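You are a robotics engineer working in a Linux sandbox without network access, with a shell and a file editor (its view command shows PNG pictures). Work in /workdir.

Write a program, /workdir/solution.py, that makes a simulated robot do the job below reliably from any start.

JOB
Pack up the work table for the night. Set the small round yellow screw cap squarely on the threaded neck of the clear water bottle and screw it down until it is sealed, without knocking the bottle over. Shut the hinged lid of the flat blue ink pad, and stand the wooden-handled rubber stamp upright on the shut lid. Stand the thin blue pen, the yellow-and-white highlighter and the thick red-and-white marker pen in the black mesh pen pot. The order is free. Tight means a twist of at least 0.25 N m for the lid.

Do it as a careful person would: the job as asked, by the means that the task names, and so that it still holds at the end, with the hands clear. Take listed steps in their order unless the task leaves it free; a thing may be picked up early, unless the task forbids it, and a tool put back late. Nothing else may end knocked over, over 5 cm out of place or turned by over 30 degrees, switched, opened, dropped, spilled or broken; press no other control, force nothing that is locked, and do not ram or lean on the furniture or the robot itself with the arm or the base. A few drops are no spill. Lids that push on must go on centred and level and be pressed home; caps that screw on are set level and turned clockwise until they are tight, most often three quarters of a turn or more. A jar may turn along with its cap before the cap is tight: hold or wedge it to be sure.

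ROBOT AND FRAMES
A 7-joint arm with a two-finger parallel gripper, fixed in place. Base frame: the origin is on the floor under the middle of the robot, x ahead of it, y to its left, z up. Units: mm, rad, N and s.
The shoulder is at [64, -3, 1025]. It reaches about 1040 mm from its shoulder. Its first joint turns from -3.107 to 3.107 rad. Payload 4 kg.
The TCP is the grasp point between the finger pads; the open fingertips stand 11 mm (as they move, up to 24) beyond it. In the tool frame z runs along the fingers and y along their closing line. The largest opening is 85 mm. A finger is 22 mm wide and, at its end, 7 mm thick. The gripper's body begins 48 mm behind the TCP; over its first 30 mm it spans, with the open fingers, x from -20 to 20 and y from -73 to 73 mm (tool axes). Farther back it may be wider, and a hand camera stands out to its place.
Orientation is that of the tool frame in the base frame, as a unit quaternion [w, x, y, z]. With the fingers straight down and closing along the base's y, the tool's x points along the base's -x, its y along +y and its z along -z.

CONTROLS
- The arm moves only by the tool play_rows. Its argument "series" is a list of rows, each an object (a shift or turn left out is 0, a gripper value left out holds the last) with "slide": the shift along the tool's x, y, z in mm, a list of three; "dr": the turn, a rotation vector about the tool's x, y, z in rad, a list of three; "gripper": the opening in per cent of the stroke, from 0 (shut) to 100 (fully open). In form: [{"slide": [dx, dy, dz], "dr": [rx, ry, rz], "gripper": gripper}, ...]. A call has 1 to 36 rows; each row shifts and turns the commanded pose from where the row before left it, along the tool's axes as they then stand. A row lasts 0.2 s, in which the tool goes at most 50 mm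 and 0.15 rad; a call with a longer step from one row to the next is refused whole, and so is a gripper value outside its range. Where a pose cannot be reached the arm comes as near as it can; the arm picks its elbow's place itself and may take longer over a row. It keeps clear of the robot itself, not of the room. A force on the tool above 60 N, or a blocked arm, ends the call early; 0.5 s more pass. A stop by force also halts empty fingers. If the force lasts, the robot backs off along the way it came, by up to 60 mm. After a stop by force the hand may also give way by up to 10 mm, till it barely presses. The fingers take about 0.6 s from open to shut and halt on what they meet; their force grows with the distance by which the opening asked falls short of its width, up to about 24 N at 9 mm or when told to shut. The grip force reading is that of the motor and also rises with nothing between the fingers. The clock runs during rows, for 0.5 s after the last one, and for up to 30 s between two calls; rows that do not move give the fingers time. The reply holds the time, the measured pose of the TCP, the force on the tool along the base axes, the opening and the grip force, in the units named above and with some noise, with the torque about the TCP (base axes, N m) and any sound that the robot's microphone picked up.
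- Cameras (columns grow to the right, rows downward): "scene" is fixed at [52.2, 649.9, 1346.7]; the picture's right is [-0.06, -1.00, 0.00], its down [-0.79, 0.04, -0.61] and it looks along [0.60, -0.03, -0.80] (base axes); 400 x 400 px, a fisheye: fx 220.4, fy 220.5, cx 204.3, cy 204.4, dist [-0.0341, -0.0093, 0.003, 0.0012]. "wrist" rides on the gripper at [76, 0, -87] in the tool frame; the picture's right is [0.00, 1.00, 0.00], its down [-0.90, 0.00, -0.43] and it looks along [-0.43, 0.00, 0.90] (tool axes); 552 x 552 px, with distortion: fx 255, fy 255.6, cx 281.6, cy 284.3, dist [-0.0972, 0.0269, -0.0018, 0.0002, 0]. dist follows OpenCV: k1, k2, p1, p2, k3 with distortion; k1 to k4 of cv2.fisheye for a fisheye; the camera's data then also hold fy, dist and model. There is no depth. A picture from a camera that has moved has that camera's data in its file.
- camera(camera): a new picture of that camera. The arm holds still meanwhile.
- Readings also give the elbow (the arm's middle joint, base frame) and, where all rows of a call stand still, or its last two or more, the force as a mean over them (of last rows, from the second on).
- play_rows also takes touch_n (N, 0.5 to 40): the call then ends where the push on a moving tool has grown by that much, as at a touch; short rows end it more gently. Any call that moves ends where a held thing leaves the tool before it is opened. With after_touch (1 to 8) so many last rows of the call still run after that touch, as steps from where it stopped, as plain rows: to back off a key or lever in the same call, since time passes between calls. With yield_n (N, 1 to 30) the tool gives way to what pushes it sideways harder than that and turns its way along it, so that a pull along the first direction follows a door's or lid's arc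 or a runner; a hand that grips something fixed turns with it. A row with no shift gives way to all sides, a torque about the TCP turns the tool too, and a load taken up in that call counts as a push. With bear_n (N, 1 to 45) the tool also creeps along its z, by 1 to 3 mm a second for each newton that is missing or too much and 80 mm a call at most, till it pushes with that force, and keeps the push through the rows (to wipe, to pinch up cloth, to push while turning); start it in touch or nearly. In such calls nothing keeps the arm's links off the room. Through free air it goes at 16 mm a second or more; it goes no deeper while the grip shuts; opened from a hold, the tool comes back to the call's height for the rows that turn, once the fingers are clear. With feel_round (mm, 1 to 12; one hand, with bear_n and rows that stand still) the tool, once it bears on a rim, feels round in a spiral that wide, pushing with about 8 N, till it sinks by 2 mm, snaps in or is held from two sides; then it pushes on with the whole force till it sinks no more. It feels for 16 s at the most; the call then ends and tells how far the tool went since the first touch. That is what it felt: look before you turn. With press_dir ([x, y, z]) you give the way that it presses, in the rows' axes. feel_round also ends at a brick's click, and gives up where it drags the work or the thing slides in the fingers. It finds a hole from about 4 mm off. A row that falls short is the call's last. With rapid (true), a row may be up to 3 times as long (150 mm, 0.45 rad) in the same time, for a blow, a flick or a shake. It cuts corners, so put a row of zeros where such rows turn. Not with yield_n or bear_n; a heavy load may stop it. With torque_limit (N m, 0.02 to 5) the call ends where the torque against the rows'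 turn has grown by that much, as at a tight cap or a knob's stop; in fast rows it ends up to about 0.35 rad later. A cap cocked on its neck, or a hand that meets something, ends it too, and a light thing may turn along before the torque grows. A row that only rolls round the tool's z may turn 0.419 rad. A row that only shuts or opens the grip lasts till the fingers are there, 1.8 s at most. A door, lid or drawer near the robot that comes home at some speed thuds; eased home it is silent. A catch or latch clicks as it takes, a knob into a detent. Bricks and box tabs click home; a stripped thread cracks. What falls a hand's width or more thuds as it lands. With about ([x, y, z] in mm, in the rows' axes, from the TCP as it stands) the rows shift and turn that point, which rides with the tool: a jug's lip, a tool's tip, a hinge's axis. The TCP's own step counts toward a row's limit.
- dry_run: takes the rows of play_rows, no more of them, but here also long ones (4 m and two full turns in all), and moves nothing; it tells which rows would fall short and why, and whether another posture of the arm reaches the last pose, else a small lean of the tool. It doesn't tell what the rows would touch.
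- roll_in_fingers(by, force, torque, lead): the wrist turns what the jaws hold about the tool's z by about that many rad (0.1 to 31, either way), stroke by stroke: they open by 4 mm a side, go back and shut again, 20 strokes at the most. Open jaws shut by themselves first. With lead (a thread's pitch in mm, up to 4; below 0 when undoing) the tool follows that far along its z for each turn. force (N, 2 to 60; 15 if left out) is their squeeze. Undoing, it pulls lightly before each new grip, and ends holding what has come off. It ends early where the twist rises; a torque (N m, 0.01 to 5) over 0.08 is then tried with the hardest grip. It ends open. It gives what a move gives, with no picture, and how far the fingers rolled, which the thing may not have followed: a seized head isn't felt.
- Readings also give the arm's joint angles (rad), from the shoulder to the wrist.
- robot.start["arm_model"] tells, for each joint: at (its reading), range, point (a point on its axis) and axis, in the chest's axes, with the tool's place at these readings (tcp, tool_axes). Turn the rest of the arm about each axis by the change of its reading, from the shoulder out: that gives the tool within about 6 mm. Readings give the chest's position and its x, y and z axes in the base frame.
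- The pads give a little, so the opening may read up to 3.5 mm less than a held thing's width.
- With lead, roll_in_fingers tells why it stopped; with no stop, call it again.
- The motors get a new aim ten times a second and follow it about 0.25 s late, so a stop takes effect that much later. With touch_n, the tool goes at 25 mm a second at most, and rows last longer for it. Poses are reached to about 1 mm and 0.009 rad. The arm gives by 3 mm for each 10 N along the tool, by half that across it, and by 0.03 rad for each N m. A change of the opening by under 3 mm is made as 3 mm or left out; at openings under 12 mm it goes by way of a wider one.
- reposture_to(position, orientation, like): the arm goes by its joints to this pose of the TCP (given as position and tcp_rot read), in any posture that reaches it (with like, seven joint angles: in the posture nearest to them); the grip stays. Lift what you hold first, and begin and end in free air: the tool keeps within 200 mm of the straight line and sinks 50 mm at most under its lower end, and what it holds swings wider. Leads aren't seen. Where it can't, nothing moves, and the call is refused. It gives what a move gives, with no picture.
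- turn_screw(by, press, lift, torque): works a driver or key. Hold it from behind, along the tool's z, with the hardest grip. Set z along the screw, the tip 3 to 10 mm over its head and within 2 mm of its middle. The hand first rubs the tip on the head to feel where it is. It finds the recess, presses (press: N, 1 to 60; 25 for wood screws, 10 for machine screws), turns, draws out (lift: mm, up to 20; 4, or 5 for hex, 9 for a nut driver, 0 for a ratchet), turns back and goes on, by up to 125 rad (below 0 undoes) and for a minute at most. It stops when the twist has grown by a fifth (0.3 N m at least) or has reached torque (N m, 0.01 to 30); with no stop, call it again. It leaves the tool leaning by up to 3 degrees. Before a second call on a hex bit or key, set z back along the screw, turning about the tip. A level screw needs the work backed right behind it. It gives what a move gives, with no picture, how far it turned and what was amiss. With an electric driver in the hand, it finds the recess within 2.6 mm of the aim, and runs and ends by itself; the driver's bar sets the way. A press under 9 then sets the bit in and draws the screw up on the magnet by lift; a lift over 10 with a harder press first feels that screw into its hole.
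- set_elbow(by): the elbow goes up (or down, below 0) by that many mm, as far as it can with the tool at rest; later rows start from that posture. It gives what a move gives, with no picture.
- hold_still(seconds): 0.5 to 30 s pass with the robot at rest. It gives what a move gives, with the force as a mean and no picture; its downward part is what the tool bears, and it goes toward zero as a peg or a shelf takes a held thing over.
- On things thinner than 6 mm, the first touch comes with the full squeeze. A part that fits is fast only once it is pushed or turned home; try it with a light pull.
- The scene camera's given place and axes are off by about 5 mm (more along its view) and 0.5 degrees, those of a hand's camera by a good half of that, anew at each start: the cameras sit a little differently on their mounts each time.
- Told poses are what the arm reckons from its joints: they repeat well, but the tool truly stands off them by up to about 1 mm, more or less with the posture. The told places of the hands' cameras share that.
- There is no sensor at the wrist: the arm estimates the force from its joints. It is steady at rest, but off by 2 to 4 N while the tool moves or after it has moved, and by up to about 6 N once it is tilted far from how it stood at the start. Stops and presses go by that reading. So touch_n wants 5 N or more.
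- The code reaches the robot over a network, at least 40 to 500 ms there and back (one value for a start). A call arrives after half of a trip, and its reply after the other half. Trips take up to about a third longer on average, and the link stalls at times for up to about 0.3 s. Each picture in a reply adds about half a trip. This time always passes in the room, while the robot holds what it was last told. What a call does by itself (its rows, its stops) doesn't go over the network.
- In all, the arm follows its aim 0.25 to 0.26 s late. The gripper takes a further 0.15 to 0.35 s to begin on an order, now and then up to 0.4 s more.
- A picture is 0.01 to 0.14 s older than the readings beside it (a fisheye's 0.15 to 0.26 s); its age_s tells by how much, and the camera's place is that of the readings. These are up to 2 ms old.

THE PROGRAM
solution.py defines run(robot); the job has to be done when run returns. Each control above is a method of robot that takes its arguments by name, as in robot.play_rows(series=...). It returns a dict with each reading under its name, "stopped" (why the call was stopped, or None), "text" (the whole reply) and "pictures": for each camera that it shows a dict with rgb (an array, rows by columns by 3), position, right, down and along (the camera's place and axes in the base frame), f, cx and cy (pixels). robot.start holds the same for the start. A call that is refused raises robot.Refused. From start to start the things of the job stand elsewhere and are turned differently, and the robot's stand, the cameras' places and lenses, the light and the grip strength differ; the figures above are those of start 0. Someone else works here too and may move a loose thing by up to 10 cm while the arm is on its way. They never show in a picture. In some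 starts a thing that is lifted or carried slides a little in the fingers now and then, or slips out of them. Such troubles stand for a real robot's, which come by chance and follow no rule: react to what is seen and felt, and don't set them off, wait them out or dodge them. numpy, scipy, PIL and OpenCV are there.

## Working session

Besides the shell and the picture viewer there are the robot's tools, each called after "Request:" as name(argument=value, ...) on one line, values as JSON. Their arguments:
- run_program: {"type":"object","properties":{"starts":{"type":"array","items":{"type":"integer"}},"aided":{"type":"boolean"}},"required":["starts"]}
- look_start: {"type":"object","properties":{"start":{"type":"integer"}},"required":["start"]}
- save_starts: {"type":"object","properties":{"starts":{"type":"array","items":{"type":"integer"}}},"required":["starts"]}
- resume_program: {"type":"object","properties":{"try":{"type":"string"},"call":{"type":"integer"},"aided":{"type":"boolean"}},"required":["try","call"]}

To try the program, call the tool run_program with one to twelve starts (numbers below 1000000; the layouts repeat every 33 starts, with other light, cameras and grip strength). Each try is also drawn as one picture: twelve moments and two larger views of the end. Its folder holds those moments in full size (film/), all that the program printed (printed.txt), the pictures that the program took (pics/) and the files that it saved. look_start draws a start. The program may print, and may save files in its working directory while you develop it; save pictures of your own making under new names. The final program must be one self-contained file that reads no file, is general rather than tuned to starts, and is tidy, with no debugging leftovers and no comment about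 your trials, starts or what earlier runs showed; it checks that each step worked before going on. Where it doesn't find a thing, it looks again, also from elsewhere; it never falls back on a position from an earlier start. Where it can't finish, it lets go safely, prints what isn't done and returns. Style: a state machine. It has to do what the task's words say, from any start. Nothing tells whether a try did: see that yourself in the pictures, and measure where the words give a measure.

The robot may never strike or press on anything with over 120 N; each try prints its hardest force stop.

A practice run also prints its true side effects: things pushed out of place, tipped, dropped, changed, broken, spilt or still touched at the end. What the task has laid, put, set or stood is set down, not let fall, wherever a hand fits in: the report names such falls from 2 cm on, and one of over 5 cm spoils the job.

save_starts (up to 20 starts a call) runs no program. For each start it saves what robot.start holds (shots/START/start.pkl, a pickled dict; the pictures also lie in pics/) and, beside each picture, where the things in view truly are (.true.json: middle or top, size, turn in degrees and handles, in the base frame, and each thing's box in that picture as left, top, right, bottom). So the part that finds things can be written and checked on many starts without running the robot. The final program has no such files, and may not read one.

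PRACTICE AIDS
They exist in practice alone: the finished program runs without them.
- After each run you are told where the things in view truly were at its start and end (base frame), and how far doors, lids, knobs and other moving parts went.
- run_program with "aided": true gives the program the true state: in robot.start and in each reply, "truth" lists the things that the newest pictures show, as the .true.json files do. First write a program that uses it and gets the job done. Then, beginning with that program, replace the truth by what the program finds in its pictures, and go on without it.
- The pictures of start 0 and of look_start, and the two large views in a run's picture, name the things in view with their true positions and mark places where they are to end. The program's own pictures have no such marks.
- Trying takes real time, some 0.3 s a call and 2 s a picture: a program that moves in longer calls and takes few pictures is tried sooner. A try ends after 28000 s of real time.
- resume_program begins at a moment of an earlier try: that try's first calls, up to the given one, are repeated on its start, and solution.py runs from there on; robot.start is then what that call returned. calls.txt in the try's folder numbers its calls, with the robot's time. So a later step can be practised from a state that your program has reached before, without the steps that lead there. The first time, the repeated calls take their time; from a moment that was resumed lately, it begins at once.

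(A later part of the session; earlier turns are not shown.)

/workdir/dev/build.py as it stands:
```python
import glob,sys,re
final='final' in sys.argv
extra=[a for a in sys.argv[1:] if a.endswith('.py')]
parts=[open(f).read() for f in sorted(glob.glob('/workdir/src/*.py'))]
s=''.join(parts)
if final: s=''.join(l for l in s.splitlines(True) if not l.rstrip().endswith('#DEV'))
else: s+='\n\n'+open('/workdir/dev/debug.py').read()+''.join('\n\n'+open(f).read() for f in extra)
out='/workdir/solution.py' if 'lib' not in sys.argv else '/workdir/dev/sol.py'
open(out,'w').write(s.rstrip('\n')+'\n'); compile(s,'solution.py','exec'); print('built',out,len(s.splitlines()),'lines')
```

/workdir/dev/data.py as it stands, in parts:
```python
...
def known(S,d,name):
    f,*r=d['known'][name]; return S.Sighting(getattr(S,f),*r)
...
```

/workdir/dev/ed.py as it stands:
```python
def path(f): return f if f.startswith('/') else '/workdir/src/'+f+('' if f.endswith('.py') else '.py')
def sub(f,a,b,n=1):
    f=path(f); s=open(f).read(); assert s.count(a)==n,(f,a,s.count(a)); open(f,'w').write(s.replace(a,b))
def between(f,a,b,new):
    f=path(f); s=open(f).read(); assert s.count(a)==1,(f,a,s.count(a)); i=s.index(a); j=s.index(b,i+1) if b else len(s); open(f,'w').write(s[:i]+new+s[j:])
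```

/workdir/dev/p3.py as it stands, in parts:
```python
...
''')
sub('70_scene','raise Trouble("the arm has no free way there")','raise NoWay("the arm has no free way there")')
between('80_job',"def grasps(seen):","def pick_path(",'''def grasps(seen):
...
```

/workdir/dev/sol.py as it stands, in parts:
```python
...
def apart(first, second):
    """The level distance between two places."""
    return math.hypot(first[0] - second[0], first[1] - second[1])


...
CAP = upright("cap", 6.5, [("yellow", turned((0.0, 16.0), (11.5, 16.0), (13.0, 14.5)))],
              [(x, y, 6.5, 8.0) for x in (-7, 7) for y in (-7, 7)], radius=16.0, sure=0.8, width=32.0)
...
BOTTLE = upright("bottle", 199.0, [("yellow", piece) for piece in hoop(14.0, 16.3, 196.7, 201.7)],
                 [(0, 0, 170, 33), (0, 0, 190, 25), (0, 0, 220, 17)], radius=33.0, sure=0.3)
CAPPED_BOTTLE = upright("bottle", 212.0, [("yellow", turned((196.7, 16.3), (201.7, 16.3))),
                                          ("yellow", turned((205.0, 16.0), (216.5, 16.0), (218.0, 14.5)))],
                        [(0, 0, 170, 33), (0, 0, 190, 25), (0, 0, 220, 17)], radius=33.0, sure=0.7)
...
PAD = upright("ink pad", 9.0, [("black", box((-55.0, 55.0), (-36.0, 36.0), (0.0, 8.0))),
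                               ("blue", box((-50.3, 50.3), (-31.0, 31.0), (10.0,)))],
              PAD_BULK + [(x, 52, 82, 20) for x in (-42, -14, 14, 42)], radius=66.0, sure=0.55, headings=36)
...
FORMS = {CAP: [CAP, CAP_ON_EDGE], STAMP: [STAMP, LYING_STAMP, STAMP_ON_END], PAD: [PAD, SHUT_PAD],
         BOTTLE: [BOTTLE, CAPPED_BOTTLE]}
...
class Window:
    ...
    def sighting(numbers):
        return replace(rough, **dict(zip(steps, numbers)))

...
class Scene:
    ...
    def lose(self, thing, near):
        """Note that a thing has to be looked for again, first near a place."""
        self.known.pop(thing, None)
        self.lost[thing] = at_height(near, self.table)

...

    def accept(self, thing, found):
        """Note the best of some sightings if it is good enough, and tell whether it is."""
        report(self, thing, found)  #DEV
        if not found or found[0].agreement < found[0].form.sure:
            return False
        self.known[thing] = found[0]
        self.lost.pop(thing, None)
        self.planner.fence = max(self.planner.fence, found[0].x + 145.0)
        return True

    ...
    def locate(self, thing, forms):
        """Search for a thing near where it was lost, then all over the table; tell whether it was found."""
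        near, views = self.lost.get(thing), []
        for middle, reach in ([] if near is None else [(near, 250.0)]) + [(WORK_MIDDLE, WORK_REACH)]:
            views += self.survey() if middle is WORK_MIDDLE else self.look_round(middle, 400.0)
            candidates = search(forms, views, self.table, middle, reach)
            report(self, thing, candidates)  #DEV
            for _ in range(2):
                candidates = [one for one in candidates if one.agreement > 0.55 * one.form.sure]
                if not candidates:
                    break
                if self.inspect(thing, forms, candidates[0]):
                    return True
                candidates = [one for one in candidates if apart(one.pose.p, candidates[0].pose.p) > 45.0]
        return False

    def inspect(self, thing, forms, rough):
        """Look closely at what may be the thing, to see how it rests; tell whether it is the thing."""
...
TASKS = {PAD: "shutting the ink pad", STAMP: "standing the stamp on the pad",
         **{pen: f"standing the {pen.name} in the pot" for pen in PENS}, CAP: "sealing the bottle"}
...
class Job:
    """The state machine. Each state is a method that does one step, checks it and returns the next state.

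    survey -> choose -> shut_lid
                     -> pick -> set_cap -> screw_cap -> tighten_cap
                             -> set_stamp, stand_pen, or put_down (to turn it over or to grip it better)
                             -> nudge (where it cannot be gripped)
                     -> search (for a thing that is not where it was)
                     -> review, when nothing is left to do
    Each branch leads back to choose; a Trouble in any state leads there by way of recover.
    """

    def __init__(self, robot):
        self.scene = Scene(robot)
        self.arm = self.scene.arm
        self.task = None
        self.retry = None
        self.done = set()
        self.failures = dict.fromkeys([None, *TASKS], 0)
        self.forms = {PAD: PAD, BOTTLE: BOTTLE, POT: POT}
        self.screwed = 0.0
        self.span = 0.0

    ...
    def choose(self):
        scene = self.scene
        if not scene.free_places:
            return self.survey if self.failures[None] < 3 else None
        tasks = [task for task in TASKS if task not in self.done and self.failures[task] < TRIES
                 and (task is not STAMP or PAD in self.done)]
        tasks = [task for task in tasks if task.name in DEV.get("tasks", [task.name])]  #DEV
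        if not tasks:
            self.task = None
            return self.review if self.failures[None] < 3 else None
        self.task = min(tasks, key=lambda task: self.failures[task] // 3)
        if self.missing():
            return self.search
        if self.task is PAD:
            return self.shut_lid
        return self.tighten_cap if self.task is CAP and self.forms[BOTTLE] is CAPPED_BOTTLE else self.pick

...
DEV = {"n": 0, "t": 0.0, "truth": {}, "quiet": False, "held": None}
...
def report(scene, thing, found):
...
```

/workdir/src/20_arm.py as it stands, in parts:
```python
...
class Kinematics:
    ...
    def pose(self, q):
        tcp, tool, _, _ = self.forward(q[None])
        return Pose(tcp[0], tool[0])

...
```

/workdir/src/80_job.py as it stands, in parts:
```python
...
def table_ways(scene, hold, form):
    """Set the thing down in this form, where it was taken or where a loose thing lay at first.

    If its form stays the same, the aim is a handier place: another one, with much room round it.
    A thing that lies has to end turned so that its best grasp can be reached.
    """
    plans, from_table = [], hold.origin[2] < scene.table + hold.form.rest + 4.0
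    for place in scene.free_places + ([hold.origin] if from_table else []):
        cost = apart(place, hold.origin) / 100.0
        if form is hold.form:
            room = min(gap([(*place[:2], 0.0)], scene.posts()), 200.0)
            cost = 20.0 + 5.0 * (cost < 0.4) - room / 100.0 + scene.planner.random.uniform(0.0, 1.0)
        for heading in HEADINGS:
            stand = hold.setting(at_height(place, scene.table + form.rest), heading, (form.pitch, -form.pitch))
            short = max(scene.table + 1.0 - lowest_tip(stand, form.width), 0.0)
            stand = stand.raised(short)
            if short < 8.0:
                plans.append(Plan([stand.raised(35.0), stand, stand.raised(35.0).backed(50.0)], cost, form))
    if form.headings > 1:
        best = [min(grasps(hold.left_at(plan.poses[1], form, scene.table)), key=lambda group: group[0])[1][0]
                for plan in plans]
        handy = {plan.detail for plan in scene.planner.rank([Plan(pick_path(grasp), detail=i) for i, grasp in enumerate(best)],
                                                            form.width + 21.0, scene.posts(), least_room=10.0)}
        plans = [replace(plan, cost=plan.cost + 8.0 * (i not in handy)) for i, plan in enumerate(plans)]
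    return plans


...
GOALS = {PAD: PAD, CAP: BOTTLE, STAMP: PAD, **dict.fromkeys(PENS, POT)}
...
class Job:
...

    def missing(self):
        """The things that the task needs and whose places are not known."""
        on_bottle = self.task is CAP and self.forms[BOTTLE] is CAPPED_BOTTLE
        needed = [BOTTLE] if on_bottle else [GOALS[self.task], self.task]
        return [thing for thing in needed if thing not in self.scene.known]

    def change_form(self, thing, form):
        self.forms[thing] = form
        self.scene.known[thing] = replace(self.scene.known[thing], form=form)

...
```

```bash
cd /workdir && cat src/20_arm.py src/30_planner.py
```

```text
# ---------------------------------------------------------------------------- the arm

STROKE = 85.0
EMPTY = 4.0
FINGER_HALF_WIDTH = 11.0
PALM = np.array([0.0, 0.0, -48.0])
PALM_HALF_WIDTH = 20.0
HAND_CAMERA = np.array([76.0, 0.0, -87.0])
JOINT_STIFFNESS = np.array([8.6, 8.6, 11.0, 11.0, 15.0, 15.0, 15.0]) * 1e5   # N mm for each rad
HAND_GIVE, HAND_BEND = np.array([0.15, 0.15, 0.3]), 3e-5                    # mm for each N, rad for each N mm
GREATEST_LAG = 31.5                                                         # beyond this, an arm at rest is "blocked"


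def fingertip(width):
    """How far the fingertips stand beyond the TCP: they move on an arc as they close."""
    return 11.0 + 0.935 * (math.sqrt(57.15 ** 2 - (width / 2 - 4.9) ** 2) - 43.04)


def lowest_tip(pose, width):
    """The height of the lowest corner of the fingertips."""
    return pose.to_base([(side * FINGER_HALF_WIDTH, 0.0, fingertip(width)) for side in (-1, 1)])[:, 2].min()


class Kinematics:
    """Forward and inverse kinematics from the robot's own description, for many postures at once."""

    def __init__(self, start):
        model = start["arm_model"]
        chest, origin = np.array(start["chest axes"]).T, np.array(start["chest position"])
        self.axes = np.array(model["axis"]) @ chest.T
        self.axes /= np.linalg.norm(self.axes, axis=1)[:, None]
        self.points = np.array(model["point"]) @ chest.T + origin
        self.readings = np.array(model["at"])
        self.limits = np.array(model["range"])
        self.tcp = chest @ model["tcp"] + origin
        self.tool = chest @ np.array(model["tool_axes"]).T
        tcp, tool, joints, _ = (part[0] for part in self.forward(np.zeros((1, 7))))
        self.straight_tool = tool
        self.shoulder = at_height(joints[0], joints[1, 2])
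        self.upper_arm, self.forearm, self.hand = np.diff([*joints[[1, 3, 5], 2], tcp[2]])

    def forward(self, q):
        """The TCP, the tool's axes, and each joint's place and axis."""
        R, shift = np.tile(np.eye(3), (len(q), 1, 1)), np.zeros((len(q), 3))
        joints, axes = [], []
        for i, (axis, point) in enumerate(zip(self.axes, self.points)):
            joints.append(R @ point + shift)
            axes.append(R @ axis)
            R = R @ turn(np.outer(q[:, i] - self.readings[i], axis))
            shift = joints[-1] - R @ point
        return R @ self.tcp + shift, R @ self.tool, np.stack(joints, 1), np.stack(axes, 1)

    def pose(self, q):
        tcp, tool, _, _ = self.forward(q[None])
        return Pose(tcp[0], tool[0])

    def give(self, q, point):
        """How far the TCP shifts and turns for each newton that pushes a point of the tool up."""
        tcp, tool, joints, axes = (part[0] for part in self.forward(q[None]))
        place = tcp + tool @ point
        bends = np.sum(axes * np.cross(place - joints, UP), axis=1) / JOINT_STIFFNESS
        return (bends @ np.cross(axes, tcp - joints) + tool @ (HAND_GIVE * tool[2]),
                bends @ axes + HAND_BEND * np.cross(place - tcp, UP))

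    def solve(self, p, R, q, steps, keep_elbow=False):
        """The postures nearest to q that reach the poses, and whether they do so with room to spare."""
        for step in range(steps + 1):
            tcp, tool, joints, axes = self.forward(q)
            error = np.hstack([(p - tcp) / 300.0, turn_between(tool, R)])
            if step == steps:
                break
            J = np.concatenate([np.cross(axes, tcp[:, None] - joints) / 300.0, axes], 2)
            if keep_elbow:
                J[:, 2] = 0.0
            gram = np.swapaxes(J, 1, 2) @ J + 3e-4 * np.eye(6)
            change = (J @ np.linalg.solve(gram, error[..., None]))[..., 0]
            q = q + change * np.minimum(1.0, 0.4 / (np.abs(change).max(1) + 1e-9))[:, None]
        within = ((q > self.limits[:, 0] + 0.1) & (q < self.limits[:, 1] - 0.1)).all(1)
        return q, within & (q[:, 3] > 0.3) & (np.abs(error).max(1) < 0.004)

    def postures(self, p, R, swivel):
        """Postures for the poses with the elbow up and the wrist bent forward; swivel sets the elbow aside."""
        wrist = p - self.hand * R[:, :, 2] - self.shoulder
        a, b = self.upper_arm, self.forearm
        span = np.clip(np.linalg.norm(wrist, axis=1), a - b + 1.0, a + b - 1.0)
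        q = np.zeros((len(p), 7))
        q[:, 2] = swivel
        q[:, 3] = np.arccos((span ** 2 - a ** 2 - b ** 2) / (2 * a * b))
        ahead, rise = b * np.sin(q[:, 3]) * np.cos(swivel), a + b * np.cos(q[:, 3])
        aside = -b * np.sin(q[:, 3]) * np.sin(swivel)
        outward = np.sqrt(np.maximum(wrist[:, 0] ** 2 + wrist[:, 1] ** 2 - aside ** 2, 1.0))
        q[:, 0] = np.arctan2(wrist[:, 1], wrist[:, 0]) - np.arctan2(aside, outward)
        q[:, 1] = np.arctan2(outward, wrist[:, 2]) - np.arctan2(ahead, rise)
        forearm = self.forward(q)[1] @ self.straight_tool.T
        M = np.swapaxes(forearm, 1, 2) @ R @ self.straight_tool.T
        q[:, 4] = -np.arctan2(M[:, 1, 2], M[:, 0, 2])
        q[:, 5] = np.arccos(np.clip(M[:, 2, 2], -1.0, 1.0))
        q[:, 6] = -np.arctan2(M[:, 2, 1], -M[:, 2, 0])
        return self.solve(p, R, q, 6, keep_elbow=True)


class Arm:
    """The robot's controls in terms of poses. It keeps the readings and the pose last commanded."""

    def __init__(self, robot):
        self.robot = robot
        self.carrying = False
        self.clicked = False
        self.read(robot.start)
        self.aim = self.pose
        self.opening = self.width

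    def read(self, reply):
        w, x, y, z = reply["tcp_rot"]
        self.pose = Pose(np.array(reply["position"]), Rotation.from_quat([x, y, z, w]).as_matrix())
        self.q = np.array(reply["joint angles"])
        self.force = np.array(reply.get("mean force", reply["ft_force"]))
        self.torque = np.array(reply["torque"])
        self.width = reply["width"]
        self.stopped = reply["stopped"]
        self.clicked |= "heard: click" in reply["text"]
        note(self, reply)  #DEV
        if self.stopped:
            self.aim = self.pose
        if self.carrying and (self.width < EMPTY or "left the tool" in (self.stopped or "")):
            self.carrying = False
            raise Trouble("it slipped out of the fingers")

    def twist(self, point):
        """The torque on the hand about the upright line through a point of it, in N m."""
        return (self.torque - np.cross(self.pose.R @ point, self.force) / 1000.0)[2]

    def play(self, poses, **options):
        """Play one row for each pose; tell whether the call was stopped on the way."""
        for first in range(0, len(poses), 36):
            path = [self.aim, *poses[first:first + 36]]
            rows = [{"slide": a.to_tool(b.p).tolist(), "dr": (turn_between(a.R, b.R) @ a.R).tolist()}
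                    for a, b in zip(path, path[1:])]
            try:
                reply = self.robot.play_rows(series=rows, **options)
            except self.robot.Refused as refusal:
                raise Trouble(f"a move was refused ({refusal})") from refusal
            self.aim = path[-1]
            self.read(reply)
            if self.stopped:
                return True
        return False

    def steps_to(self, goal, step):
        distance, angle = self.aim.off(goal)
        count = max(1, math.ceil(distance / step), math.ceil(angle / 0.1))
        return [self.aim.towards(goal, (i + 1) / count) for i in range(count)]

    def check_arrival(self):
        distance, angle = self.pose.off(self.aim)
        if self.stopped or distance > 5.0 or angle > 0.04:
            say("off", distance, angle, self.pose.p - self.aim.p, turn_between(self.aim.R, self.pose.R), self.q, self.force)  #DEV
            self.aim = self.pose
            raise Trouble("the hand did not get where it was sent")

    def move(self, goal, step=25.0):
        """Go in a straight line through free air."""
        self.play(self.steps_to(goal, step))
        self.check_arrival()

    def move_exactly(self, goal, step=25.0, within=0.7):
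        self.move(goal, step)
        for _ in range(3):
            if self.pose.off(goal)[0] < within:
                break
            self.aim = self.aim.towards(self.pose, 0.6)
            self.move(goal)

    def withdraw(self, by, step=12.0):
        """Leave a contact by this shift, and take the commanded pose from the readings again."""
        goal = self.aim.shifted(by)
        for _ in range(3):
            if not self.play(self.steps_to(goal, step) + [goal]):
                break
        self.aim = self.pose

    def feel_to(self, goal, force=6.0, step=3.0):
        """Go gently towards goal; tell whether something was touched on the way."""
        return self.play(self.steps_to(goal, step), touch_n=force)

    def bear(self, force, poses):
        """Go through the poses while pushing straight down."""
        return self.play(poses, bear_n=force, press_dir=(-UP @ self.aim.R).tolist())

    def open_to(self, opening):
        if abs(opening - self.opening) > 0.5:
            self.opening, self.carrying = opening, False
            self.read(self.robot.play_rows(series=[{"gripper": 100.0 * opening / STROKE}] * 2))

    def shut(self):
        self.open_to(0.0)

    def rest(self, seconds=0.5):
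        self.read(self.robot.hold_still(seconds=seconds))

    def take_posture(self, q, pose):
        """Go by the joints to the posture q, which has this pose; tell whether the arm took it."""
        x, y, z, w = Rotation.from_matrix(pose.R).as_quat().tolist()
        try:
            reply = self.robot.reposture_to(position=pose.p.tolist(), orientation=[w, x, y, z], like=q.tolist())
        except self.robot.Refused:
            say("refused", self.q, q, pose.p, str(sys.exc_info()[1])[:200])  #DEV
            return False
        self.aim = pose
        self.read(reply)
        self.check_arrival()
        if np.abs(self.q - q).max() > 0.3: say("other posture", self.q, q)  #DEV
        return np.abs(self.q - q).max() < 0.3


# ---------------------------------------------------------------------------- keeping clear

CLUTTER_HEIGHT = 35.0
UNSEEN_HEIGHT = 320.0
POSSIBLE_SHIFT = 100.0
SWIVELS = (0.0, -0.7, 0.7)
NO_LOAD = np.zeros((0, 4))


def finger_balls(width):
    """Balls (x, y, z, radius in tool axes) that cover the fingers and their links."""
    tip, half = fingertip(width), width / 2
    one = [(-6, half + 4, tip - 5, 5.5), (6, half + 4, tip - 5, 5.5), (0, half + 5, tip - 18, 11),
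           (0, half + 12, tip - 38, 15), (0, half / 2 + 33, -45, 18), (0, 52, -68, 20)]
    return np.array([(x, side * y, z, r) for x, y, z, r in one for side in (-1, 1)])


BODY_BALLS = np.array([(0, 0, -72, 26), (0, 0, -105, 44), (0, 0, -145, 58), (0, 0, -190, 52),
                       (0, 0, -235, 48), (0, 0, -275, 48), (0, 0, -310, 52), (52, 0, -100, 18),
                       (80, -22, -98, 20), (80, 0, -98, 20), (80, 22, -98, 20)], float)


@dataclass
class Plan:
    """A way of doing a step: the poses to go through in straight lines, and the posture to begin in."""
    poses: list
    cost: float = 0.0
    detail: object = None
    posture: np.ndarray = None
    room: float = 0.0


class Planner:
    """Chooses postures and joint-space routes that keep the arm off the things on the table."""

    def __init__(self, kinematics, table):
        self.kinematics = kinematics
        self.table = table
        self.front, self.fence = 0.0, 820.0
        self.random = np.random.default_rng(0)

    def balls(self, q, width, load):
        """The balls of the fingers and their load, then those of the hand's body and the forearm."""
        tcp, tool, joints, _ = self.kinematics.forward(q)
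        hand = np.vstack([finger_balls(width), load, BODY_BALLS])
        centres = tcp[:, None] + hand[:, :3] @ np.swapaxes(tool, 1, 2)
        shares = np.array([0.2, 0.4, 0.6, 0.8, 1.0])[:, None]
        forearm = joints[:, None, 5] + shares * (joints[:, None, 3] - joints[:, None, 5])
        return np.hstack([centres, forearm]), np.r_[hand[:, 3], [50.0] * 5], len(hand) - len(BODY_BALLS)

    def room(self, q, width, load, posts, travelling=False):
        """The least gap, in each posture, to the upright cylinders in posts (x, y, radius, top).

        Low clutter counts too; the fingers may come down among it, except while travelling.
        Towards the fence, behind all of the job's things, there may be tall clutter.
        """
        centres, radii, fingers = self.balls(q, width, load)
        gaps = centres[..., 2] - radii - self.table - CLUTTER_HEIGHT
        if not travelling:
            gaps[:, :fingers] = np.inf
        gaps[:, fingers:] += 0.0 if travelling else 10.0
        gaps = np.minimum(gaps, np.maximum((self.fence - centres[..., 0] - radii) / 3.0,
                                           centres[..., 2] - radii - self.table - UNSEEN_HEIGHT))
        for x, y, radius, top in posts:
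            beside = np.hypot(centres[..., 0] - x, centres[..., 1] - y) - radius
            above = centres[..., 2] - top
            outside = np.hypot(np.maximum(beside, 0.0), np.maximum(above, 0.0))
            gaps = np.minimum(gaps, outside + np.minimum(np.maximum(beside, above), 0.0) - radii)
        return gaps.min(1)

    def rank(self, plans, width, posts, load=NO_LOAD, q_now=None, least_room=4.0):
        """The plans that can be carried out, with their postures, the best first. A load should stay over the table."""
        if not plans:
            return []
        swivel = np.tile(SWIVELS, len(plans))
        which = np.repeat(np.arange(len(plans)), len(SWIVELS))
        length = max(len(plan.poses) for plan in plans)
        paths = [plan.poses + plan.poses[-1:] * (length - len(plan.poses)) for plan in plans]
        p = np.array([[pose.p for pose in path] for path in paths])
        R = np.array([[pose.R for pose in path] for path in paths])
        first, good = self.kinematics.postures(p[which, 0], R[which, 0], swivel)
        q, room, strain = first, np.full(len(first), np.inf), np.zeros(len(first))
        for i in range(length):
            which, first, q, room, strain = (part[good] for part in (which, first, q, room, strain))
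            if not len(q):
                return []
            q, good = self.kinematics.solve(p[which, i], R[which, i], q, 4)
            room = np.minimum(room, self.room(q, width, load, posts))
            good &= (room > least_room) & (q[:, 5] > 0.3)
            near_limit = np.maximum(np.abs(q) - self.kinematics.limits[:, 1] + 0.45, 0.0).sum(1)
            near_singular = np.maximum(0.6 - q[:, [3, 5]], 0.0).sum(1)
            strain = np.maximum(strain, 3.0 * near_limit + 2.0 * near_singular)
        cost = strain + 0.5 * np.abs(first[:, 2]) + 4.0 * np.exp(-room / 15.0)
        if len(load):
            cost += np.maximum(self.front - p[which, :, 0].min(1), 0.0) / 30.0
        if q_now is not None:
            cost += 0.25 * np.abs(first - q_now).max(1)
        ranked = [replace(plans[which[i]], cost=plans[which[i]].cost + cost[i], posture=first[i], room=room[i])
                  for i in np.flatnonzero(good)]
        return sorted(ranked, key=lambda plan: plan.cost)

    def lifted(self, q, by):
        """A posture like q with the hand higher, drawn in as far as the arm's reach demands."""
        pose = self.kinematics.pose(q)
        inward = np.outer(np.arange(0.0, 201.0, 40.0), -level(bearing(pose.p)))
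        count = len(inward)
        found, good = self.kinematics.solve(pose.p + by * UP + inward, np.tile(pose.R, (count, 1, 1)),
                                            np.tile(q, (count, 1)), 12, keep_elbow=True)
        good &= self.regular(found)
        return found[np.argmax(good)] if good.any() else None

    @staticmethod
    def regular(q):
        """Whether the elbow and the wrist are bent enough for the arm to find each posture."""
        return (q[:, 3] > 0.45) & (q[:, 5] > 0.5)

    @staticmethod
    def between(first, second, step=0.03):
        return np.linspace(first, second, 2 + int(np.abs(second - first).max() / step))

    def route_cost(self, stops, width, load, posts, margin):
        """Time on the way, plus a price for passing low where a thing may have been moved to."""
        q = np.vstack([self.between(a, b) for a, b in zip(stops, stops[1:])])
        posts = [post for post in posts if post[3] > self.table + CLUTTER_HEIGHT]
        room = self.room(q, width, load, posts, travelling=True)
        walked = np.r_[0.0, np.cumsum(np.abs(np.diff(q, axis=0)).max(1))]
        wanted = np.minimum(margin, np.minimum(room[0] - 3.0 + 40.0 * walked,
                                               room[-1] - 3.0 + 40.0 * (walked[-1] - walked)))
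        if (room < wanted).any():
            return np.inf
        widened = [(x, y, radius + POSSIBLE_SHIFT, top) for x, y, radius, top in posts]
        exposed = np.clip(1.0 - self.room(q, width, load, widened, travelling=True) / 15.0, 0.0, 4.0)
        path = np.linalg.norm(np.diff(self.kinematics.forward(q)[0], axis=0), axis=1)
        return walked[-1] + 0.15 * len(stops) + 0.004 * (exposed[1:] * path).sum()

    def route(self, start, goal, width, load, posts, direct=True):
        """The postures to stop at on a free way from start to goal, each a short hop from the last; or None."""
        rises = [[[]] + [[q] for q in (self.lifted(end, by) for by in (90.0, 180.0, 270.0)) if q is not None]
                 for end in (start, goal)]
        ways = [[start, *up, *down, goal] for up, down in itertools.product(*rises) if direct]
        for margin in (30.0, 30.0, 20.0, 12.0):
            costs = [self.route_cost(stops, width, load, posts, margin) for stops in ways]
            if min(costs, default=np.inf) < np.inf:
                stops = ways[int(np.argmin(costs))]
                return [q for a, b in zip(stops, stops[1:]) for q in self.hops(a, b)]
            ways = [[start, *rises[0][self.random.integers(len(rises[0]))], self.detour(start, goal),
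                     *rises[1][self.random.integers(len(rises[1]))], goal] for _ in range(40)]
        return None

    def detour(self, start, goal):
        """A random posture between two others, with the arm drawn up."""
        q = start + self.random.uniform(0.2, 0.8) * (goal - start) + self.random.normal(0.0, 0.2, 7)
        q[1], q[3] = self.random.uniform(-0.1, 0.4), self.random.uniform(0.9, 1.7)
        q[5] = max(q[5], 0.7)
        return np.clip(q, self.kinematics.limits[:, 0] + 0.15, self.kinematics.limits[:, 1] - 0.15)

    def hops(self, start, goal):
        """Split a joint move until the TCP stays near a straight line in each part, as the arm requires."""
        path = self.kinematics.forward(self.between(start, goal, 0.1))[0]
        bulge = np.linalg.norm(path - np.linspace(path[0], path[-1], len(path)), axis=1).max()
        if bulge < 120.0 and path[:, 2].min() > min(path[0, 2], path[-1, 2]) - 25.0:
            return [goal]
        middles = start + np.outer((0.5, 0.4, 0.6, 0.3, 0.7, 0.2, 0.8), goal - start)
        middle = middles[np.argmax(self.regular(middles))]
        return self.hops(start, middle) + self.hops(middle, goal)
```

```bash
cd /workdir && sed -n '318,362p;410,450p' runs/045_start4/log.txt | grep -v "^\[[0-9]*\] go " | cut -c1-190; cat dev/m.py | head -30
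```

```text
[979] find MARKER 0.86/0.00 [391.7,-42.] -120   err 1.0,1.5,0.4 tilt 90 v85 
[981] confirm marker pen 1.00 0.89 0.01 0.00 v86
[986] came down True 0.00 [-1.,0.9,0.6]
[990] grip 17.50 [-0.8,0.46,-0.52]
[990] held MARKER 0.89 bias [-0.89,2.94,-0.01] change [0.,0.,0.] px 1.6 true [1.42,0.14,1.15] v87
[993] == put_down marker pen
[998] lowered True [-0.2,0.2,10.7] [-1.6,0.2,0.]
[1001] == choose marker pen
[1001] == pick highlighter
[1006] find HIGHLIGHTER 0.92/0.00 [460.,298.7] -60   err -0.7,0.8,-0.1 tilt 90 v88 
[1008] confirm highlighter 1.00 0.92 0.27 0.00 v89
[1013] came down True -0.01 [-1.4,-0.4,-0.7]
[1018] grip 16.30 [-1.57,-0.26,-0.84]
[1018] held HIGHLIGHTER 0.93 bias [-0.02,0.46,-0.01] change [0.,0.,0.] px 0.4 true [0.94,-0.05,0.36] v90
[1021] == put_down highlighter
[1034] lowered True [0.45,-0.05,-0.09] [-2.8,0.3,-1.]
[1037] == choose highlighter
[1037] == pick highlighter
[1042] find HIGHLIGHTER 0.91/0.00 [490.6,11.3] -60   err -0.0,1.4,-0.1 tilt 90 v91 
[1047] confirm highlighter 1.00 0.92 0.60 0.00 v92
[1052] came down True -0.10 [-1.1,0.8,-0.3]
[1054] grip 16.30 [-0.78,-0.39,-1.6]
[1054] held HIGHLIGHTER 0.92 bias [0.39,0.19,-0.01] change [0.,0.,0.] px 1.0 true [1.17,0.65,0.37] v93
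[1058] == put_down highlighter
[1070] lowered True [-0.08,0.53,-0.19] [-1.1,0.1,-1.6]
[1073] == choose highlighter
[1073] == pick highlighter
[1077] find HIGHLIGHTER 0.90/0.00 [460.2,299.5] -60   err -1.4,0.6,-0.2 tilt 90 v94 
[1080] confirm highlighter 1.00 0.92 0.57 0.00 v95
[1085] came down True 0.40 [-1.5,-0.4,-0.7]
[1090] grip 16.30 [-1.69,0.13,-0.94]
[1090] held HIGHLIGHTER 0.90 bias [-0.23,0.42,-0.01] change [0.,0.,0.] px 0.2 true [0.56,-0.35,0.51] v96
[1094] == put_down highlighter
[1107] lowered True [0.02,-0.03,-0.29] [-1.7,0.5,-0.9]
[1110] == choose highlighter
[1110] == search thin pen
[1186] find MARKER 0.85/0.00 [404.3,95.2] 261   err 1.1,1.8,-6.3 tilt 83 v106 
[1194] inspect ('MARKER', 0.84, 3196, 7.7, 0.12) ('MARKER', 0.84, 3195, 8.1, 0.13) ('MARKER', 0.84, 3190, 8.2, 0.12) ('MARKER', 0.82, 3009, 0.0, 0.0)
[1194] find MARKER 0.84/0.00 [403.7,94.6] 261 z7.7 p0.12  err 0.5,1.3,0.5 tilt 83 v108 
[1194] == choose marker pen
[1194] == pick marker pen
[1215] find MARKER 0.85/0.00 [403.3,95.1] 260 z7.7 p0.12  err 0.1,1.7,0.5 tilt 83 v109 
[1221] confirm marker pen 1.00 0.86 0.37 0.01 v110
[1225] came down False -0.27 [-0.9,-2.1,-0.9]
[1228] grip 17.50 [-0.96,-2.04,-0.78]
[1228] held MARKER 0.85 bias [-0.57,2.18,0.] change [0.,0.,0.] px 1.3 true [1.61,-0.18,0.28] v111
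[1231] == put_down marker pen
[1240] lowered True [-0.22,0.31,-1.13] [-2.6,0.3,-1.3]
[1243] == choose marker pen
[1243] == pick marker pen
[1247] find MARKER 0.85/0.00 [459.8,299.5] -60   err -0.4,1.0,0.7 tilt 90 v112 
[1249] confirm marker pen 1.00 0.86 0.73 0.00 v113
[1254] came down True -0.19 [-2.9,0.,-1.]
[1256] grip 17.50 [-2.35,-0.18,-0.9]
[1256] held MARKER 0.87 bias [-1.01,2.24,-0.02] change [0.,0.,0.] px 1.2 true [0.75,-0.11,0.95] v114
[1261] == put_down marker pen
[1274] lowered True [0.9,0.52,-0.77] [-0.8,-0.6,1.2]
[1278] == choose marker pen
[1278] == pick highlighter
[1284] find HIGHLIGHTER 0.90/0.00 [490.3,10.9] -61   err -0.4,1.0,0.0 tilt 90 v115 
[1287] confirm highlighter 1.00 0.91 0.04 0.01 v116
[1292] came down True -0.21 [-1.,0.1,0.2]
[1297] grip 16.30 [-2.45,-0.21,-0.22]
[1297] held HIGHLIGHTER 0.93 bias [-0.01,0.16,-0.02] change [0.,0.,0.] px 0.8 true [1.01,0.36,0.29] v117
[1301] == put_down highlighter
[1313] lowered True [-0.26,0.08,-0.59] [-2.2,0.9,-1.2]
[1317] == choose highlighter
import sys; sys.path.insert(0,'dev')
from data import *
run=sys.argv[1]; sc=float(sys.argv[2]); ns=[int(a) for a in sys.argv[3:]]
ims=[]
for n in ns:
    d=load(glob.glob('runs/%s/v%03d*'%(run,n))[0]); im=d['pic']['rgb'].copy(); cv2.putText(im,str(n),(5,25),0,0.9,(255,0,255),2); ims.append(im)
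mont(ims,min(len(ims),3 if len(ims)!=4 and len(ims)<=6 else 4),'pics/m.png',sc)
```

```bash
cd /workdir && cp -r src bak/src_045 && python3 - <<'EOF'
import sys; sys.path.insert(0,'dev')
from ed import *
sub('70_scene','''        """Note the best of some sightings if it is good enough, and tell whether it is."""
        report(self, thing, found)  #DEV
''','''        """Note the best of some sightings if it is good enough, and tell whether it is."""
        found = [one for one in found if not self.mistaken(thing, one)]
        report(self, thing, found)  #DEV
''')
sub('70_scene','''    def accept(self, thing, found):''','''    def mistaken(self, thing, sighting):
        """Whether a sighting of the bottle, the pot or the pad is in the place of another of them, seen better."""
        return any(other is not thing and not other.width and not thing.width and seen.agreement > sighting.agreement
                   and apart(seen.pose.p, sighting.pose.p) < other.radius for other, seen in self.known.items())

    def accept(self, thing, found):''')
sub('70_scene','''                candidates = [one for one in candidates if one.agreement > 0.55 * one.form.sure]
''','''                candidates = [one for one in candidates
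                              if one.agreement > 0.55 * one.form.sure and not self.mistaken(thing, one)]
''')
sub('80_job','''    for place in scene.free_places + ([hold.origin] if from_table else []):
''','''    places = [place for place in scene.free_places if all(apart(place, lost) > 60.0 for lost in scene.lost.values())]
    for place in places + ([hold.origin] if from_table else []):
''')
between('80_job','    def missing(self):','    def change_form','''    def needed(self):
        """The things whose places have to be known for the task."""
        if self.task is CAP and self.forms[BOTTLE] is CAPPED_BOTTLE:
            return [BOTTLE]
        return list(dict.fromkeys([GOALS[self.task], self.task]))

    def missing(self):
        return [thing for thing in self.needed() if thing not in self.scene.known]

    def possible_forms(self, thing):
        return [self.forms[PAD]] if thing is PAD and PAD in self.done else FORMS.get(thing, [thing])

''')
EOF
grep -n "def missing" -B12 -A40 src/80_job.py; cat dev/ed.py
```

```text
297-        if self.missing():
298-            return self.search
299-        if self.task is PAD:
300-            return self.shut_lid
301-        return self.tighten_cap if self.task is CAP and self.forms[BOTTLE] is CAPPED_BOTTLE else self.pick
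302-
303-    def needed(self):
304-        """The things whose places have to be known for the task."""
305-        if self.task is CAP and self.forms[BOTTLE] is CAPPED_BOTTLE:
306-            return [BOTTLE]
307-        return list(dict.fromkeys([GOALS[self.task], self.task]))
308-
309:    def missing(self):
310-        return [thing for thing in self.needed() if thing not in self.scene.known]
311-
312-    def possible_forms(self, thing):
313-        return [self.forms[PAD]] if thing is PAD and PAD in self.done else FORMS.get(thing, [thing])
314-
315-    def change_form(self, thing, form):
316-        self.forms[thing] = form
317-        self.scene.known[thing] = replace(self.scene.known[thing], form=form)
318-
319-    def search(self):
320-        scene, thing = self.scene, self.missing()[0]
321-        if thing in PENS and thing in scene.lost and apart(scene.lost[thing], scene.place(POT)) < 100.0:
322-            if thing in scene.look_into_pot():
323-                return self.finish_task
324-        forms = [self.forms[PAD]] if thing is PAD and PAD in self.done else FORMS.get(thing, [thing])
325-        if not scene.locate(thing, forms):
326-            if thing is CAP:
327-                scene.lose(BOTTLE, scene.place(BOTTLE))
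328-            raise Trouble(f"the {thing.name} is not to be seen")
329-        if thing in self.forms:
330-            self.forms[thing] = scene.known[thing].form
331-        return self.choose
332-
333-    def finish_task(self):
334-        self.done.add(self.task)
335-        return self.choose
336-
337-    def review(self):
338-        """Look once more at all that was done, and take up again what does not hold."""
339-        scene = self.scene
340-        if CAP in self.done and not scene.track(BOTTLE, scene.look_round(scene.place(BOTTLE, SEALED_TOP), 220.0)):
341-            scene.lose(BOTTLE, scene.place(BOTTLE))
342-            return self.take_up_again([CAP])
343-        if STAMP in self.done and not self.stamp_stands():
344-            return self.take_up_again([STAMP])
345-        pens = self.done.intersection(PENS)
346-        if pens and POT not in scene.known and not scene.locate(POT, [POT]):
347-            raise Trouble("the pen pot is not to be seen")
348-        absent = pens and pens - scene.look_into_pot()
349-        for pen in absent:
def path(f): return f if f.startswith('/') else '/workdir/src/'+f+('' if f.endswith('.py') else '.py')
def sub(f,a,b,n=1):
    f=path(f); s=open(f).read(); assert s.count(a)==n,(f,a,s.count(a)); open(f,'w').write(s.replace(a,b))
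def between(f,a,b,new):
    f=path(f); s=open(f).read(); assert s.count(a)==1,(f,a,s.count(a)); i=s.index(a); j=s.index(b,i+1) if b else len(s); open(f,'w').write(s[:i]+new+s[j:])
```

```bash
cd /workdir && python3 - <<'EOF'
import sys; sys.path.insert(0,'dev')
from ed import *
sub('80_job','''            return self.survey if self.failures[None] < 3 else None
''','''            return self.survey if self.failures[None] < 3 else None
        if self.task and self.task not in self.done and self.failures[self.task] // 3 > self.rechecks[self.task]:
            return self.recheck
''')
sub('80_job','''        self.forms = {PAD: PAD,''','''        self.rechecks = dict.fromkeys(TASKS, 0)
        self.forms = {PAD: PAD,''')
sub('80_job','''        forms = [self.forms[PAD]] if thing is PAD and PAD in self.done else FORMS.get(thing, [thing])
        if not scene.locate(thing, forms):
''','''        if not scene.locate(thing, self.possible_forms(thing)):
''')
sub('80_job','''        if thing in self.forms:
            self.forms[thing] = scene.known[thing].form
        return self.choose
''','''        self.note_form(thing)
        return self.choose

    def recheck(self):
        """Look closely at the things of a task that keeps failing: they may not be as they seemed."""
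        scene = self.scene
        self.rechecks[self.task] = self.failures[self.task] // 3
        for thing in [thing for thing in self.needed() if thing in scene.known]:
            if scene.inspect(thing, self.possible_forms(thing), scene.known[thing]):
                self.note_form(thing)
            else:
                scene.lose(thing, scene.place(thing))
        return self.choose
''')
sub('80_job','''    def search(self):''','''    def note_form(self, thing):
        if thing in self.forms:
            self.forms[thing] = self.scene.known[thing].form

    def search(self):''')
sub('80_job','''                     -> search (for a thing that is not where it was)
''','''                     -> search (for a thing that is not where it was), recheck (when a task keeps failing)
''')
EOF
python3 dev/build.py dev/x.py && cat dev/x.py
```

```text
built /workdir/solution.py 2107 lines
DEV["rel"]=1
```

Request:
resume_program(try="041_start4", call=42, aided=true)

```text
start 4: the program ran to its end; ended at 699 s after 291 calls; force stops 0; side effects: none; picture: runs/046_start4/film.png
truly, at the start (base frame, mm): water bottle middle [576.0, 181.0, 886.0], turned -98.0 degrees; ink pad lid middle [359.0, 460.0, 822.0], turned to 110.0 degrees (shut 0.0, open 180.0); rubber stamp middle [693.0, 265.0, 817.0], turned -14.0 degrees; ink pad middle [355.0, 407.0, 786.0], turned -4.0 degrees; pen middle [395.0, 101.0, 785.0], turned -166.0 degrees; pen pot middle [721.0, 97.0, 829.0], turned -49.0 degrees; highlighter middle [491.0, 3.0, 788.0], turned 0.0 degrees; marker pen middle [391.0, -51.0, 789.0], turned 0.0 degrees; lid middle [460.0, 300.0, 786.0], turned -90.0 degrees
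truly, at the end (base frame, mm): water bottle middle [576.0, 181.0, 886.0], turned 93.0 degrees; ink pad lid middle [355.0, 407.0, 794.0], turned to -0.0 degrees (shut 0.0, open 180.0); rubber stamp middle [355.0, 411.0, 833.0], turned 29.0 degrees; ink pad middle [355.0, 407.0, 786.0], turned -4.0 degrees; pen middle [697.0, 95.0, 852.0], turned 33.0 degrees; pen pot middle [721.0, 97.0, 829.0], turned -49.0 degrees; highlighter middle [726.0, 80.0, 851.0], turned 82.0 degrees; marker pen middle [731.0, 113.0, 843.0], turned 37.0 degrees; marker pen cap middle [731.0, 113.0, 896.0], turned 37.0 degrees; highlighter cap middle [726.0, 80.0, 804.0], turned 82.0 degrees; kitchen scale middle [680.0, -70.0, 789.0], turned -90.0 degrees; kitchen scale tare button middle [594.0, -125.0, 799.0], slid to -0.0 (shut 0.0, open 2.0); spray bottle trigger middle [867.0, 34.0, 1005.0], turned to -0.0 degrees (shut 0.0, open 20.0); spray bottle middle [880.0, 0.0, 915.0], turned -70.0 degrees; pencil middle [865.0, 160.0, 784.0], turned -81.0 degrees; index card middle [605.0, -250.0, 780.0], turned -85.0 degrees
truly, parts that move: ink pad lid turns from 0 (shut) to 180 (open) degrees: 110 at the start, -0 to 110 on the way, -0 at the end; poetry book cover turns from 0 (shut) to 180 (open) degrees: -0 at the start, -0 to -0 on the way, -0 at the end; desk fan vanes turns from 0 (shut) to 180 (open) degrees: -0 at the start, -0 to -0 on the way, -0 at the end; spray bottle trigger turns from 0 (shut) to 20 (open) degrees: -0 at the start, -0 to -0 on the way, -0 at the end; kitchen scale tare button slides from 0 (shut) to 2 (open) mm: -0 at the start, -0 to -0 on the way, -0 at the end; left table drawer slides from 0 (shut) to 330 (open) mm: 0 at the start, 0 to 0 on the way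, 0 at the end; desk fan speed dial turns from 0 (shut) to 120 (open) degrees: 0 at the start, 0 to 0 on the way, 0 at the end
Trouble with standing the thin pen in the pot: the arm has no free way there.
```

```bash
cd /workdir && cut -c1-200 runs/046_start4/log.txt | sed -n '8,95p'; grep -n -B12 -A8 TROUBLE runs/046_start4/log.txt | cut -c1-220
```

```text
[132] calib 1372 [0.02,0.29,0.13] [4.27,-0.06,-0.5] 781.93
[132] find BOTTLE 0.72/0.10 [575.9,181.2]    err -0.1,0.2 v6 
[132] find POT 0.82/0.33 [722.6,97.2]    err 1.6,0.2 v6 
[132] find PAD 0.56/0.00 [357.8,405.7] 177   err 2.8,-1.3 v6 
[132] find STAMP 0.55/0.19 [416.2,470.9]    err -6.8,-7.1,24.9 tilt 88 v6 LOW
[132] find MARKER 0.83/0.02 [391.1,-42.2] 269   err -0.1,1.3,1.9 tilt 90 v6 
[132] find HIGHLIGHTER 0.82/0.00 [490.5,11.] 269   err -0.6,1.2,2.4 tilt 90 v6 
[132] find THIN_PEN 0.74/0.00 [397.1,100.2] 14   err 2.1,-0.8,1.9 tilt 0 v6 
[132] find CAP 0.89/0.51 [460.5,299.4]    err 0.5,-0.6,2.4 tilt 0 v6 
[132] == choose 
[132] == shut_lid ink pad
[132] go 1 room 60.50 cost 0.27 [1.07,0.45,0.,1.58,0.,1.11,-1.13]
[148] find PAD 0.90/0.00 [355.5,407.3] 176   err 0.5,0.3 v7 
[153] confirm ink pad 0.71 0.77 1.51 0.01 v8
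[159] lid pressed [-3.6,-5.1,17.5] 13.51 False
[161] lid pressed [-7.9,-11.1,39.6] 13.23 False
[163] go 1 room 119.12 cost 0.23 [1.19,0.42,0.,1.7,0.23,0.96,-1.31]
[166] find SHUT_PAD 0.86/0.00 [354.9,407.8] 176   err -0.1,0.8 v9 
[166] == finish_task ink pad
[166] == choose ink pad
[166] == search stamp
[166] go 2 room 160.40 cost 0.44 [-0.46,-0.16,0.,1.61,-0.13,1.43,0.47]
[173] go 1 room 177.95 cost 0.34 [0.96,-0.13,0.,1.58,0.21,1.47,-0.75]
[178] go 1 room 175.20 cost 0.15 [1.19,0.38,0.,0.98,0.19,1.54,-0.67]
[181] go 1 room 88.87 cost 4.35 [0.49,0.64,0.,0.64,-0.,1.86,1.41]
[189] go 1 room 69.38 cost 0.37 [0.25,0.33,0.,1.22,-0.03,1.09,0.06]
[194] go 1 room 92.24 cost 0.84 [0.36,0.45,0.,0.97,0.,1.73,-1.66]
[200] find LYING_STAMP 0.90/0.50 [400.9,489.4] 333  {'STAMP': 0.51, 'STAMP_ON_END': 0.89} err 0.2,0.0,1.5 tilt 88 v15 
[200] go 1 room 126.59 cost 0.35 [1.16,0.61,0.,1.35,0.21,1.11,-1.25]
[206] go 1 room 83.93 cost 2.91 [0.59,0.39,0.,2.11,-1.16,0.46,1.82]
[216] inspect ('LYING_STAMP', 0.94, 2328, 0.0, 0.0) ('LYING_STAMP', 0.95, 2323, 0.0, 0.0) ('LYING_STAMP', 0.94, 2321, 0.0, 0.0) ('STAMP_ON_END', 0.92, 2226, 0.0, 0.0)
[216] find LYING_STAMP 0.94/0.00 [401.6,489.4] 332  {'STAMP': 0.68, 'STAMP_ON_END': 0.92} err 0.8,-0.2,1.5 tilt 88 v17 
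[216] == choose stamp
[216] == pick stamp
[220] go 2 room 9.38 cost 10.05 [1.39,0.93,0.,1.08,0.63,1.4,1.07]
[228] find LYING_STAMP 0.97/0.00 [401.7,487.9] 334   err 1.2,-1.1,1.5 tilt 88 v18 
[232] confirm stamp 1.00 0.97 0.54 0.00 v19
[237] came down True -1.47 [-3.,0.,0.6]
[240] grip 28.90 [-3.09,-0.57,-1.46]
[240] held LYING_STAMP 0.86 bias [-3.51,3.21,-0.06] change [0.,0.,0.] px 2.0 true [0.9,-0.2,-0.6] v20
[244] == set_stamp stamp
[244] go 2 room 39.81 cost 1.08 [0.42,0.47,0.,1.64,-0.34,1.09,1.84]
[249] held LYING_STAMP 0.88 bias [-3.51,3.21,-0.06] change [0.06,0.2,0.05] px 1.5 true [1.23,0.27,-0.59] v21
[249] find SHUT_PAD 0.78/0.00 [355.4,409.9] 176   err 0.4,2.9 v21 
[252] held LYING_STAMP 0.86 bias [-3.51,3.21,-0.06] change [1.21,-0.52,0.03] px 1.3 true [0.55,0.62,-0.87] v22
[252] confirm ink pad NOT IN SIGHT v22
[256] lowered True [-0.22,0.45,-0.03] [-0.3,-0.7,3.2]
[260] go 1 room 121.14 cost 0.31 [0.69,0.55,0.,1.39,-0.21,1.25,1.83]
[263] go 1 room 114.15 cost 0.16 [0.32,0.37,0.,2.02,-0.84,0.85,2.03]
[267] find STAMPED_PAD 0.61/0.00 [355.,407.8] 176   err -0.0,0.8 v24 
[267] find STAMP 0.92/0.00 [354.6,411.4]  z15.5 p0.00  err -0.4,0.4,-0.0 tilt 0 v24 
[267] == finish_task stamp
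[267] == choose stamp
[267] == pick marker pen
[269] go 2 room 41.28 cost 2.49 [0.5,0.41,0.,1.96,0.45,1.06,-2.38]
[284] find MARKER 0.90/0.00 [391.,-42.1] 269   err -0.1,1.4,0.5 tilt 90 v25 
[287] confirm marker pen 1.00 0.90 0.08 0.01 v26
[292] came down True -0.14 [-0.9,0.1,-1.4]
[295] grip 17.10 [-1.55,-0.66,-1.64]
[295] held MARKER 0.89 bias [-1.12,2.5,-0.03] change [0.,0.,0.] px 1.2 true [1.13,-0.16,0.92] v27
[299] == stand_pen marker pen
[299] go 3 room 36.99 cost 0.27 [-0.02,0.52,0.,1.3,-0.56,1.1,-1.87]
[307] held MARKER 0.89 bias [-1.12,2.5,-0.03] change [-1.48,0.8,0.01] px 2.8 true [3.12,-0.07,-0.8] v28
[307] find POT 0.77/0.00 [723.4,98.4]    err 2.4,1.4 v28 
[309] held MARKER 0.77 bias [-1.12,2.5,-0.03] change [-1.75,1.29,-0.01] px 0.6 true [4.01,-0.8,-0.91] v29
[309] spot [9.,15.6,0.] [0.45,0.78,-0.43] 0
[321] lowered True [-0.03,0.28,-2.49] [-1.6,0.5,1.2]
[321] held MARKER 0.54 bias [-1.12,2.5,-0.03] change [-2.13,1.26,0.] px 1.1 true [4.01,-0.06,-1.12] v30
[321] confirm pen pot 0.89 0.56 3.82 0.00 v30
[325] go 2 room 44.92 cost 0.66 [0.18,0.59,0.,1.18,0.04,1.17,-0.19]
[332] go 2 room 48.33 cost 0.70 [-0.29,0.65,0.,1.35,-0.67,1.08,1.64]
[340] find POT 0.73/0.00 [721.4,97.]    err 0.4,0.0 v32 
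[340] in pot {'marker pen': 956, 'highlighter': 0, 'thin pen': 0} 20
[340] == finish_task marker pen
[340] == choose marker pen
[340] == pick highlighter
[342] go 2 room 41.31 cost 2.43 [-0.49,0.58,0.,1.64,-0.43,1.17,2.26]
[346] find HIGHLIGHTER 0.90/0.00 [490.7,10.4] 269   err 0.6,0.6,0.8 tilt 90 v33 
[348] confirm highlighter 1.00 0.92 0.39 0.01 v34
[353] came down True 0.29 [-0.4,0.2,1.2]
[356] grip 15.60 [-0.26,1.48,0.2]
[356] held HIGHLIGHTER 0.83 bias [0.,-0.47,0.03] change [0.,0.,0.] px 1.0 true [-1.01,0.27,0.76] v35
[359] == stand_pen highlighter
[359] go 2 room 39.56 cost 1.67 [-0.09,0.51,0.,1.32,-0.58,1.12,-1.8]
[374] held HIGHLIGHTER 0.82 bias [0.,-0.47,0.03] change [-1.22,2.06,-0.04] px 1.3 true [1.64,-0.44,-2.14] v36
[374] find POT 0.71/0.00 [723.,97.9]    err 2.0,0.9 v36 
[376] held HIGHLIGHTER 0.58 bias [0.,-0.47,0.03] change [-1.88,3.45,0.] px 1.3 true [2.67,-0.38,-1.75] v37
[376] spot [3.2,-18.2,0.] [0.45,0.78,-0.44] 20
111-[429] held THIN_PEN 0.69 bias [0.06,-0.05,-0.08] change [0.,0.,0.] px 2.2 true [1.65,-0.43,1.06] v43
112-[433] == stand_pen thin pen
113-[433] go 3 room 27.15 cost 3.39 [0.21,0.63,0.7,1.33,-1.15,1.13,-1.69]
114-[435] refused [-0.12,0.56,-0.74,1.18,0.27,1.82,2.82] [0.09,0.44,0.7,0.71,-0.95,1.67,-2.23] [655.9,35.3,1320.2] it found no way there; nothing moved
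115-[435] go 3 room 27.15 cost 3.39 [0.21,0.63,0.7,1.33,-1.15,1.13,-1.69]
116-[452] held THIN_PEN 0.64 bias [0.06,-0.05,-0.08] change [-1.55,3.53,-0.07] px 3.1 true [3.66,-1.15,-2.81] v44
117-[452] find POT 0.65/0.00 [722.6,98.3]    err 1.6,1.3 v44 
118-[454] held THIN_PEN 0.66 bias [0.06,-0.05,-0.08] change [-2.,2.66,-0.03] px 2.0 true [4.24,0.55,-2.78] v45
119-[454] spot [-16.9,14.1,0.] [0.74,0.62,-0.26] 39
120-[466] lowered True [0.37,0.39,-3.34] [-2.6,0.5,-0.1]
121-[466] held THIN_PEN 0.40 bias [0.06,-0.05,-0.08] change [5.35,-7.68,-0.5] px 18.7 true [4.37,-0.12,-3.28] v46
122-[466] confirm pen pot 0.89 0.50 3.36 0.00 v46
123:[470] TROUBLE the arm has no free way there
124-[470] == recover thin pen
125-[470] == choose thin pen
126-[470] == search thin pen
127-[470] go 3 room 42.47 cost 0.89 [0.1,0.59,0.,1.18,-0.05,1.18,0.27]
128-[482] go 2 room 47.11 cost 0.66 [-0.2,0.46,0.,1.7,-0.73,0.72,1.4]
129-[488] find POT 0.56/0.00 [721.9,96.8]    err 0.9,-0.2 v48 
130-[488] in pot {'marker pen': 936, 'highlighter': 1153, 'thin pen': 259} 53
131-[488] == finish_task thin pen
```

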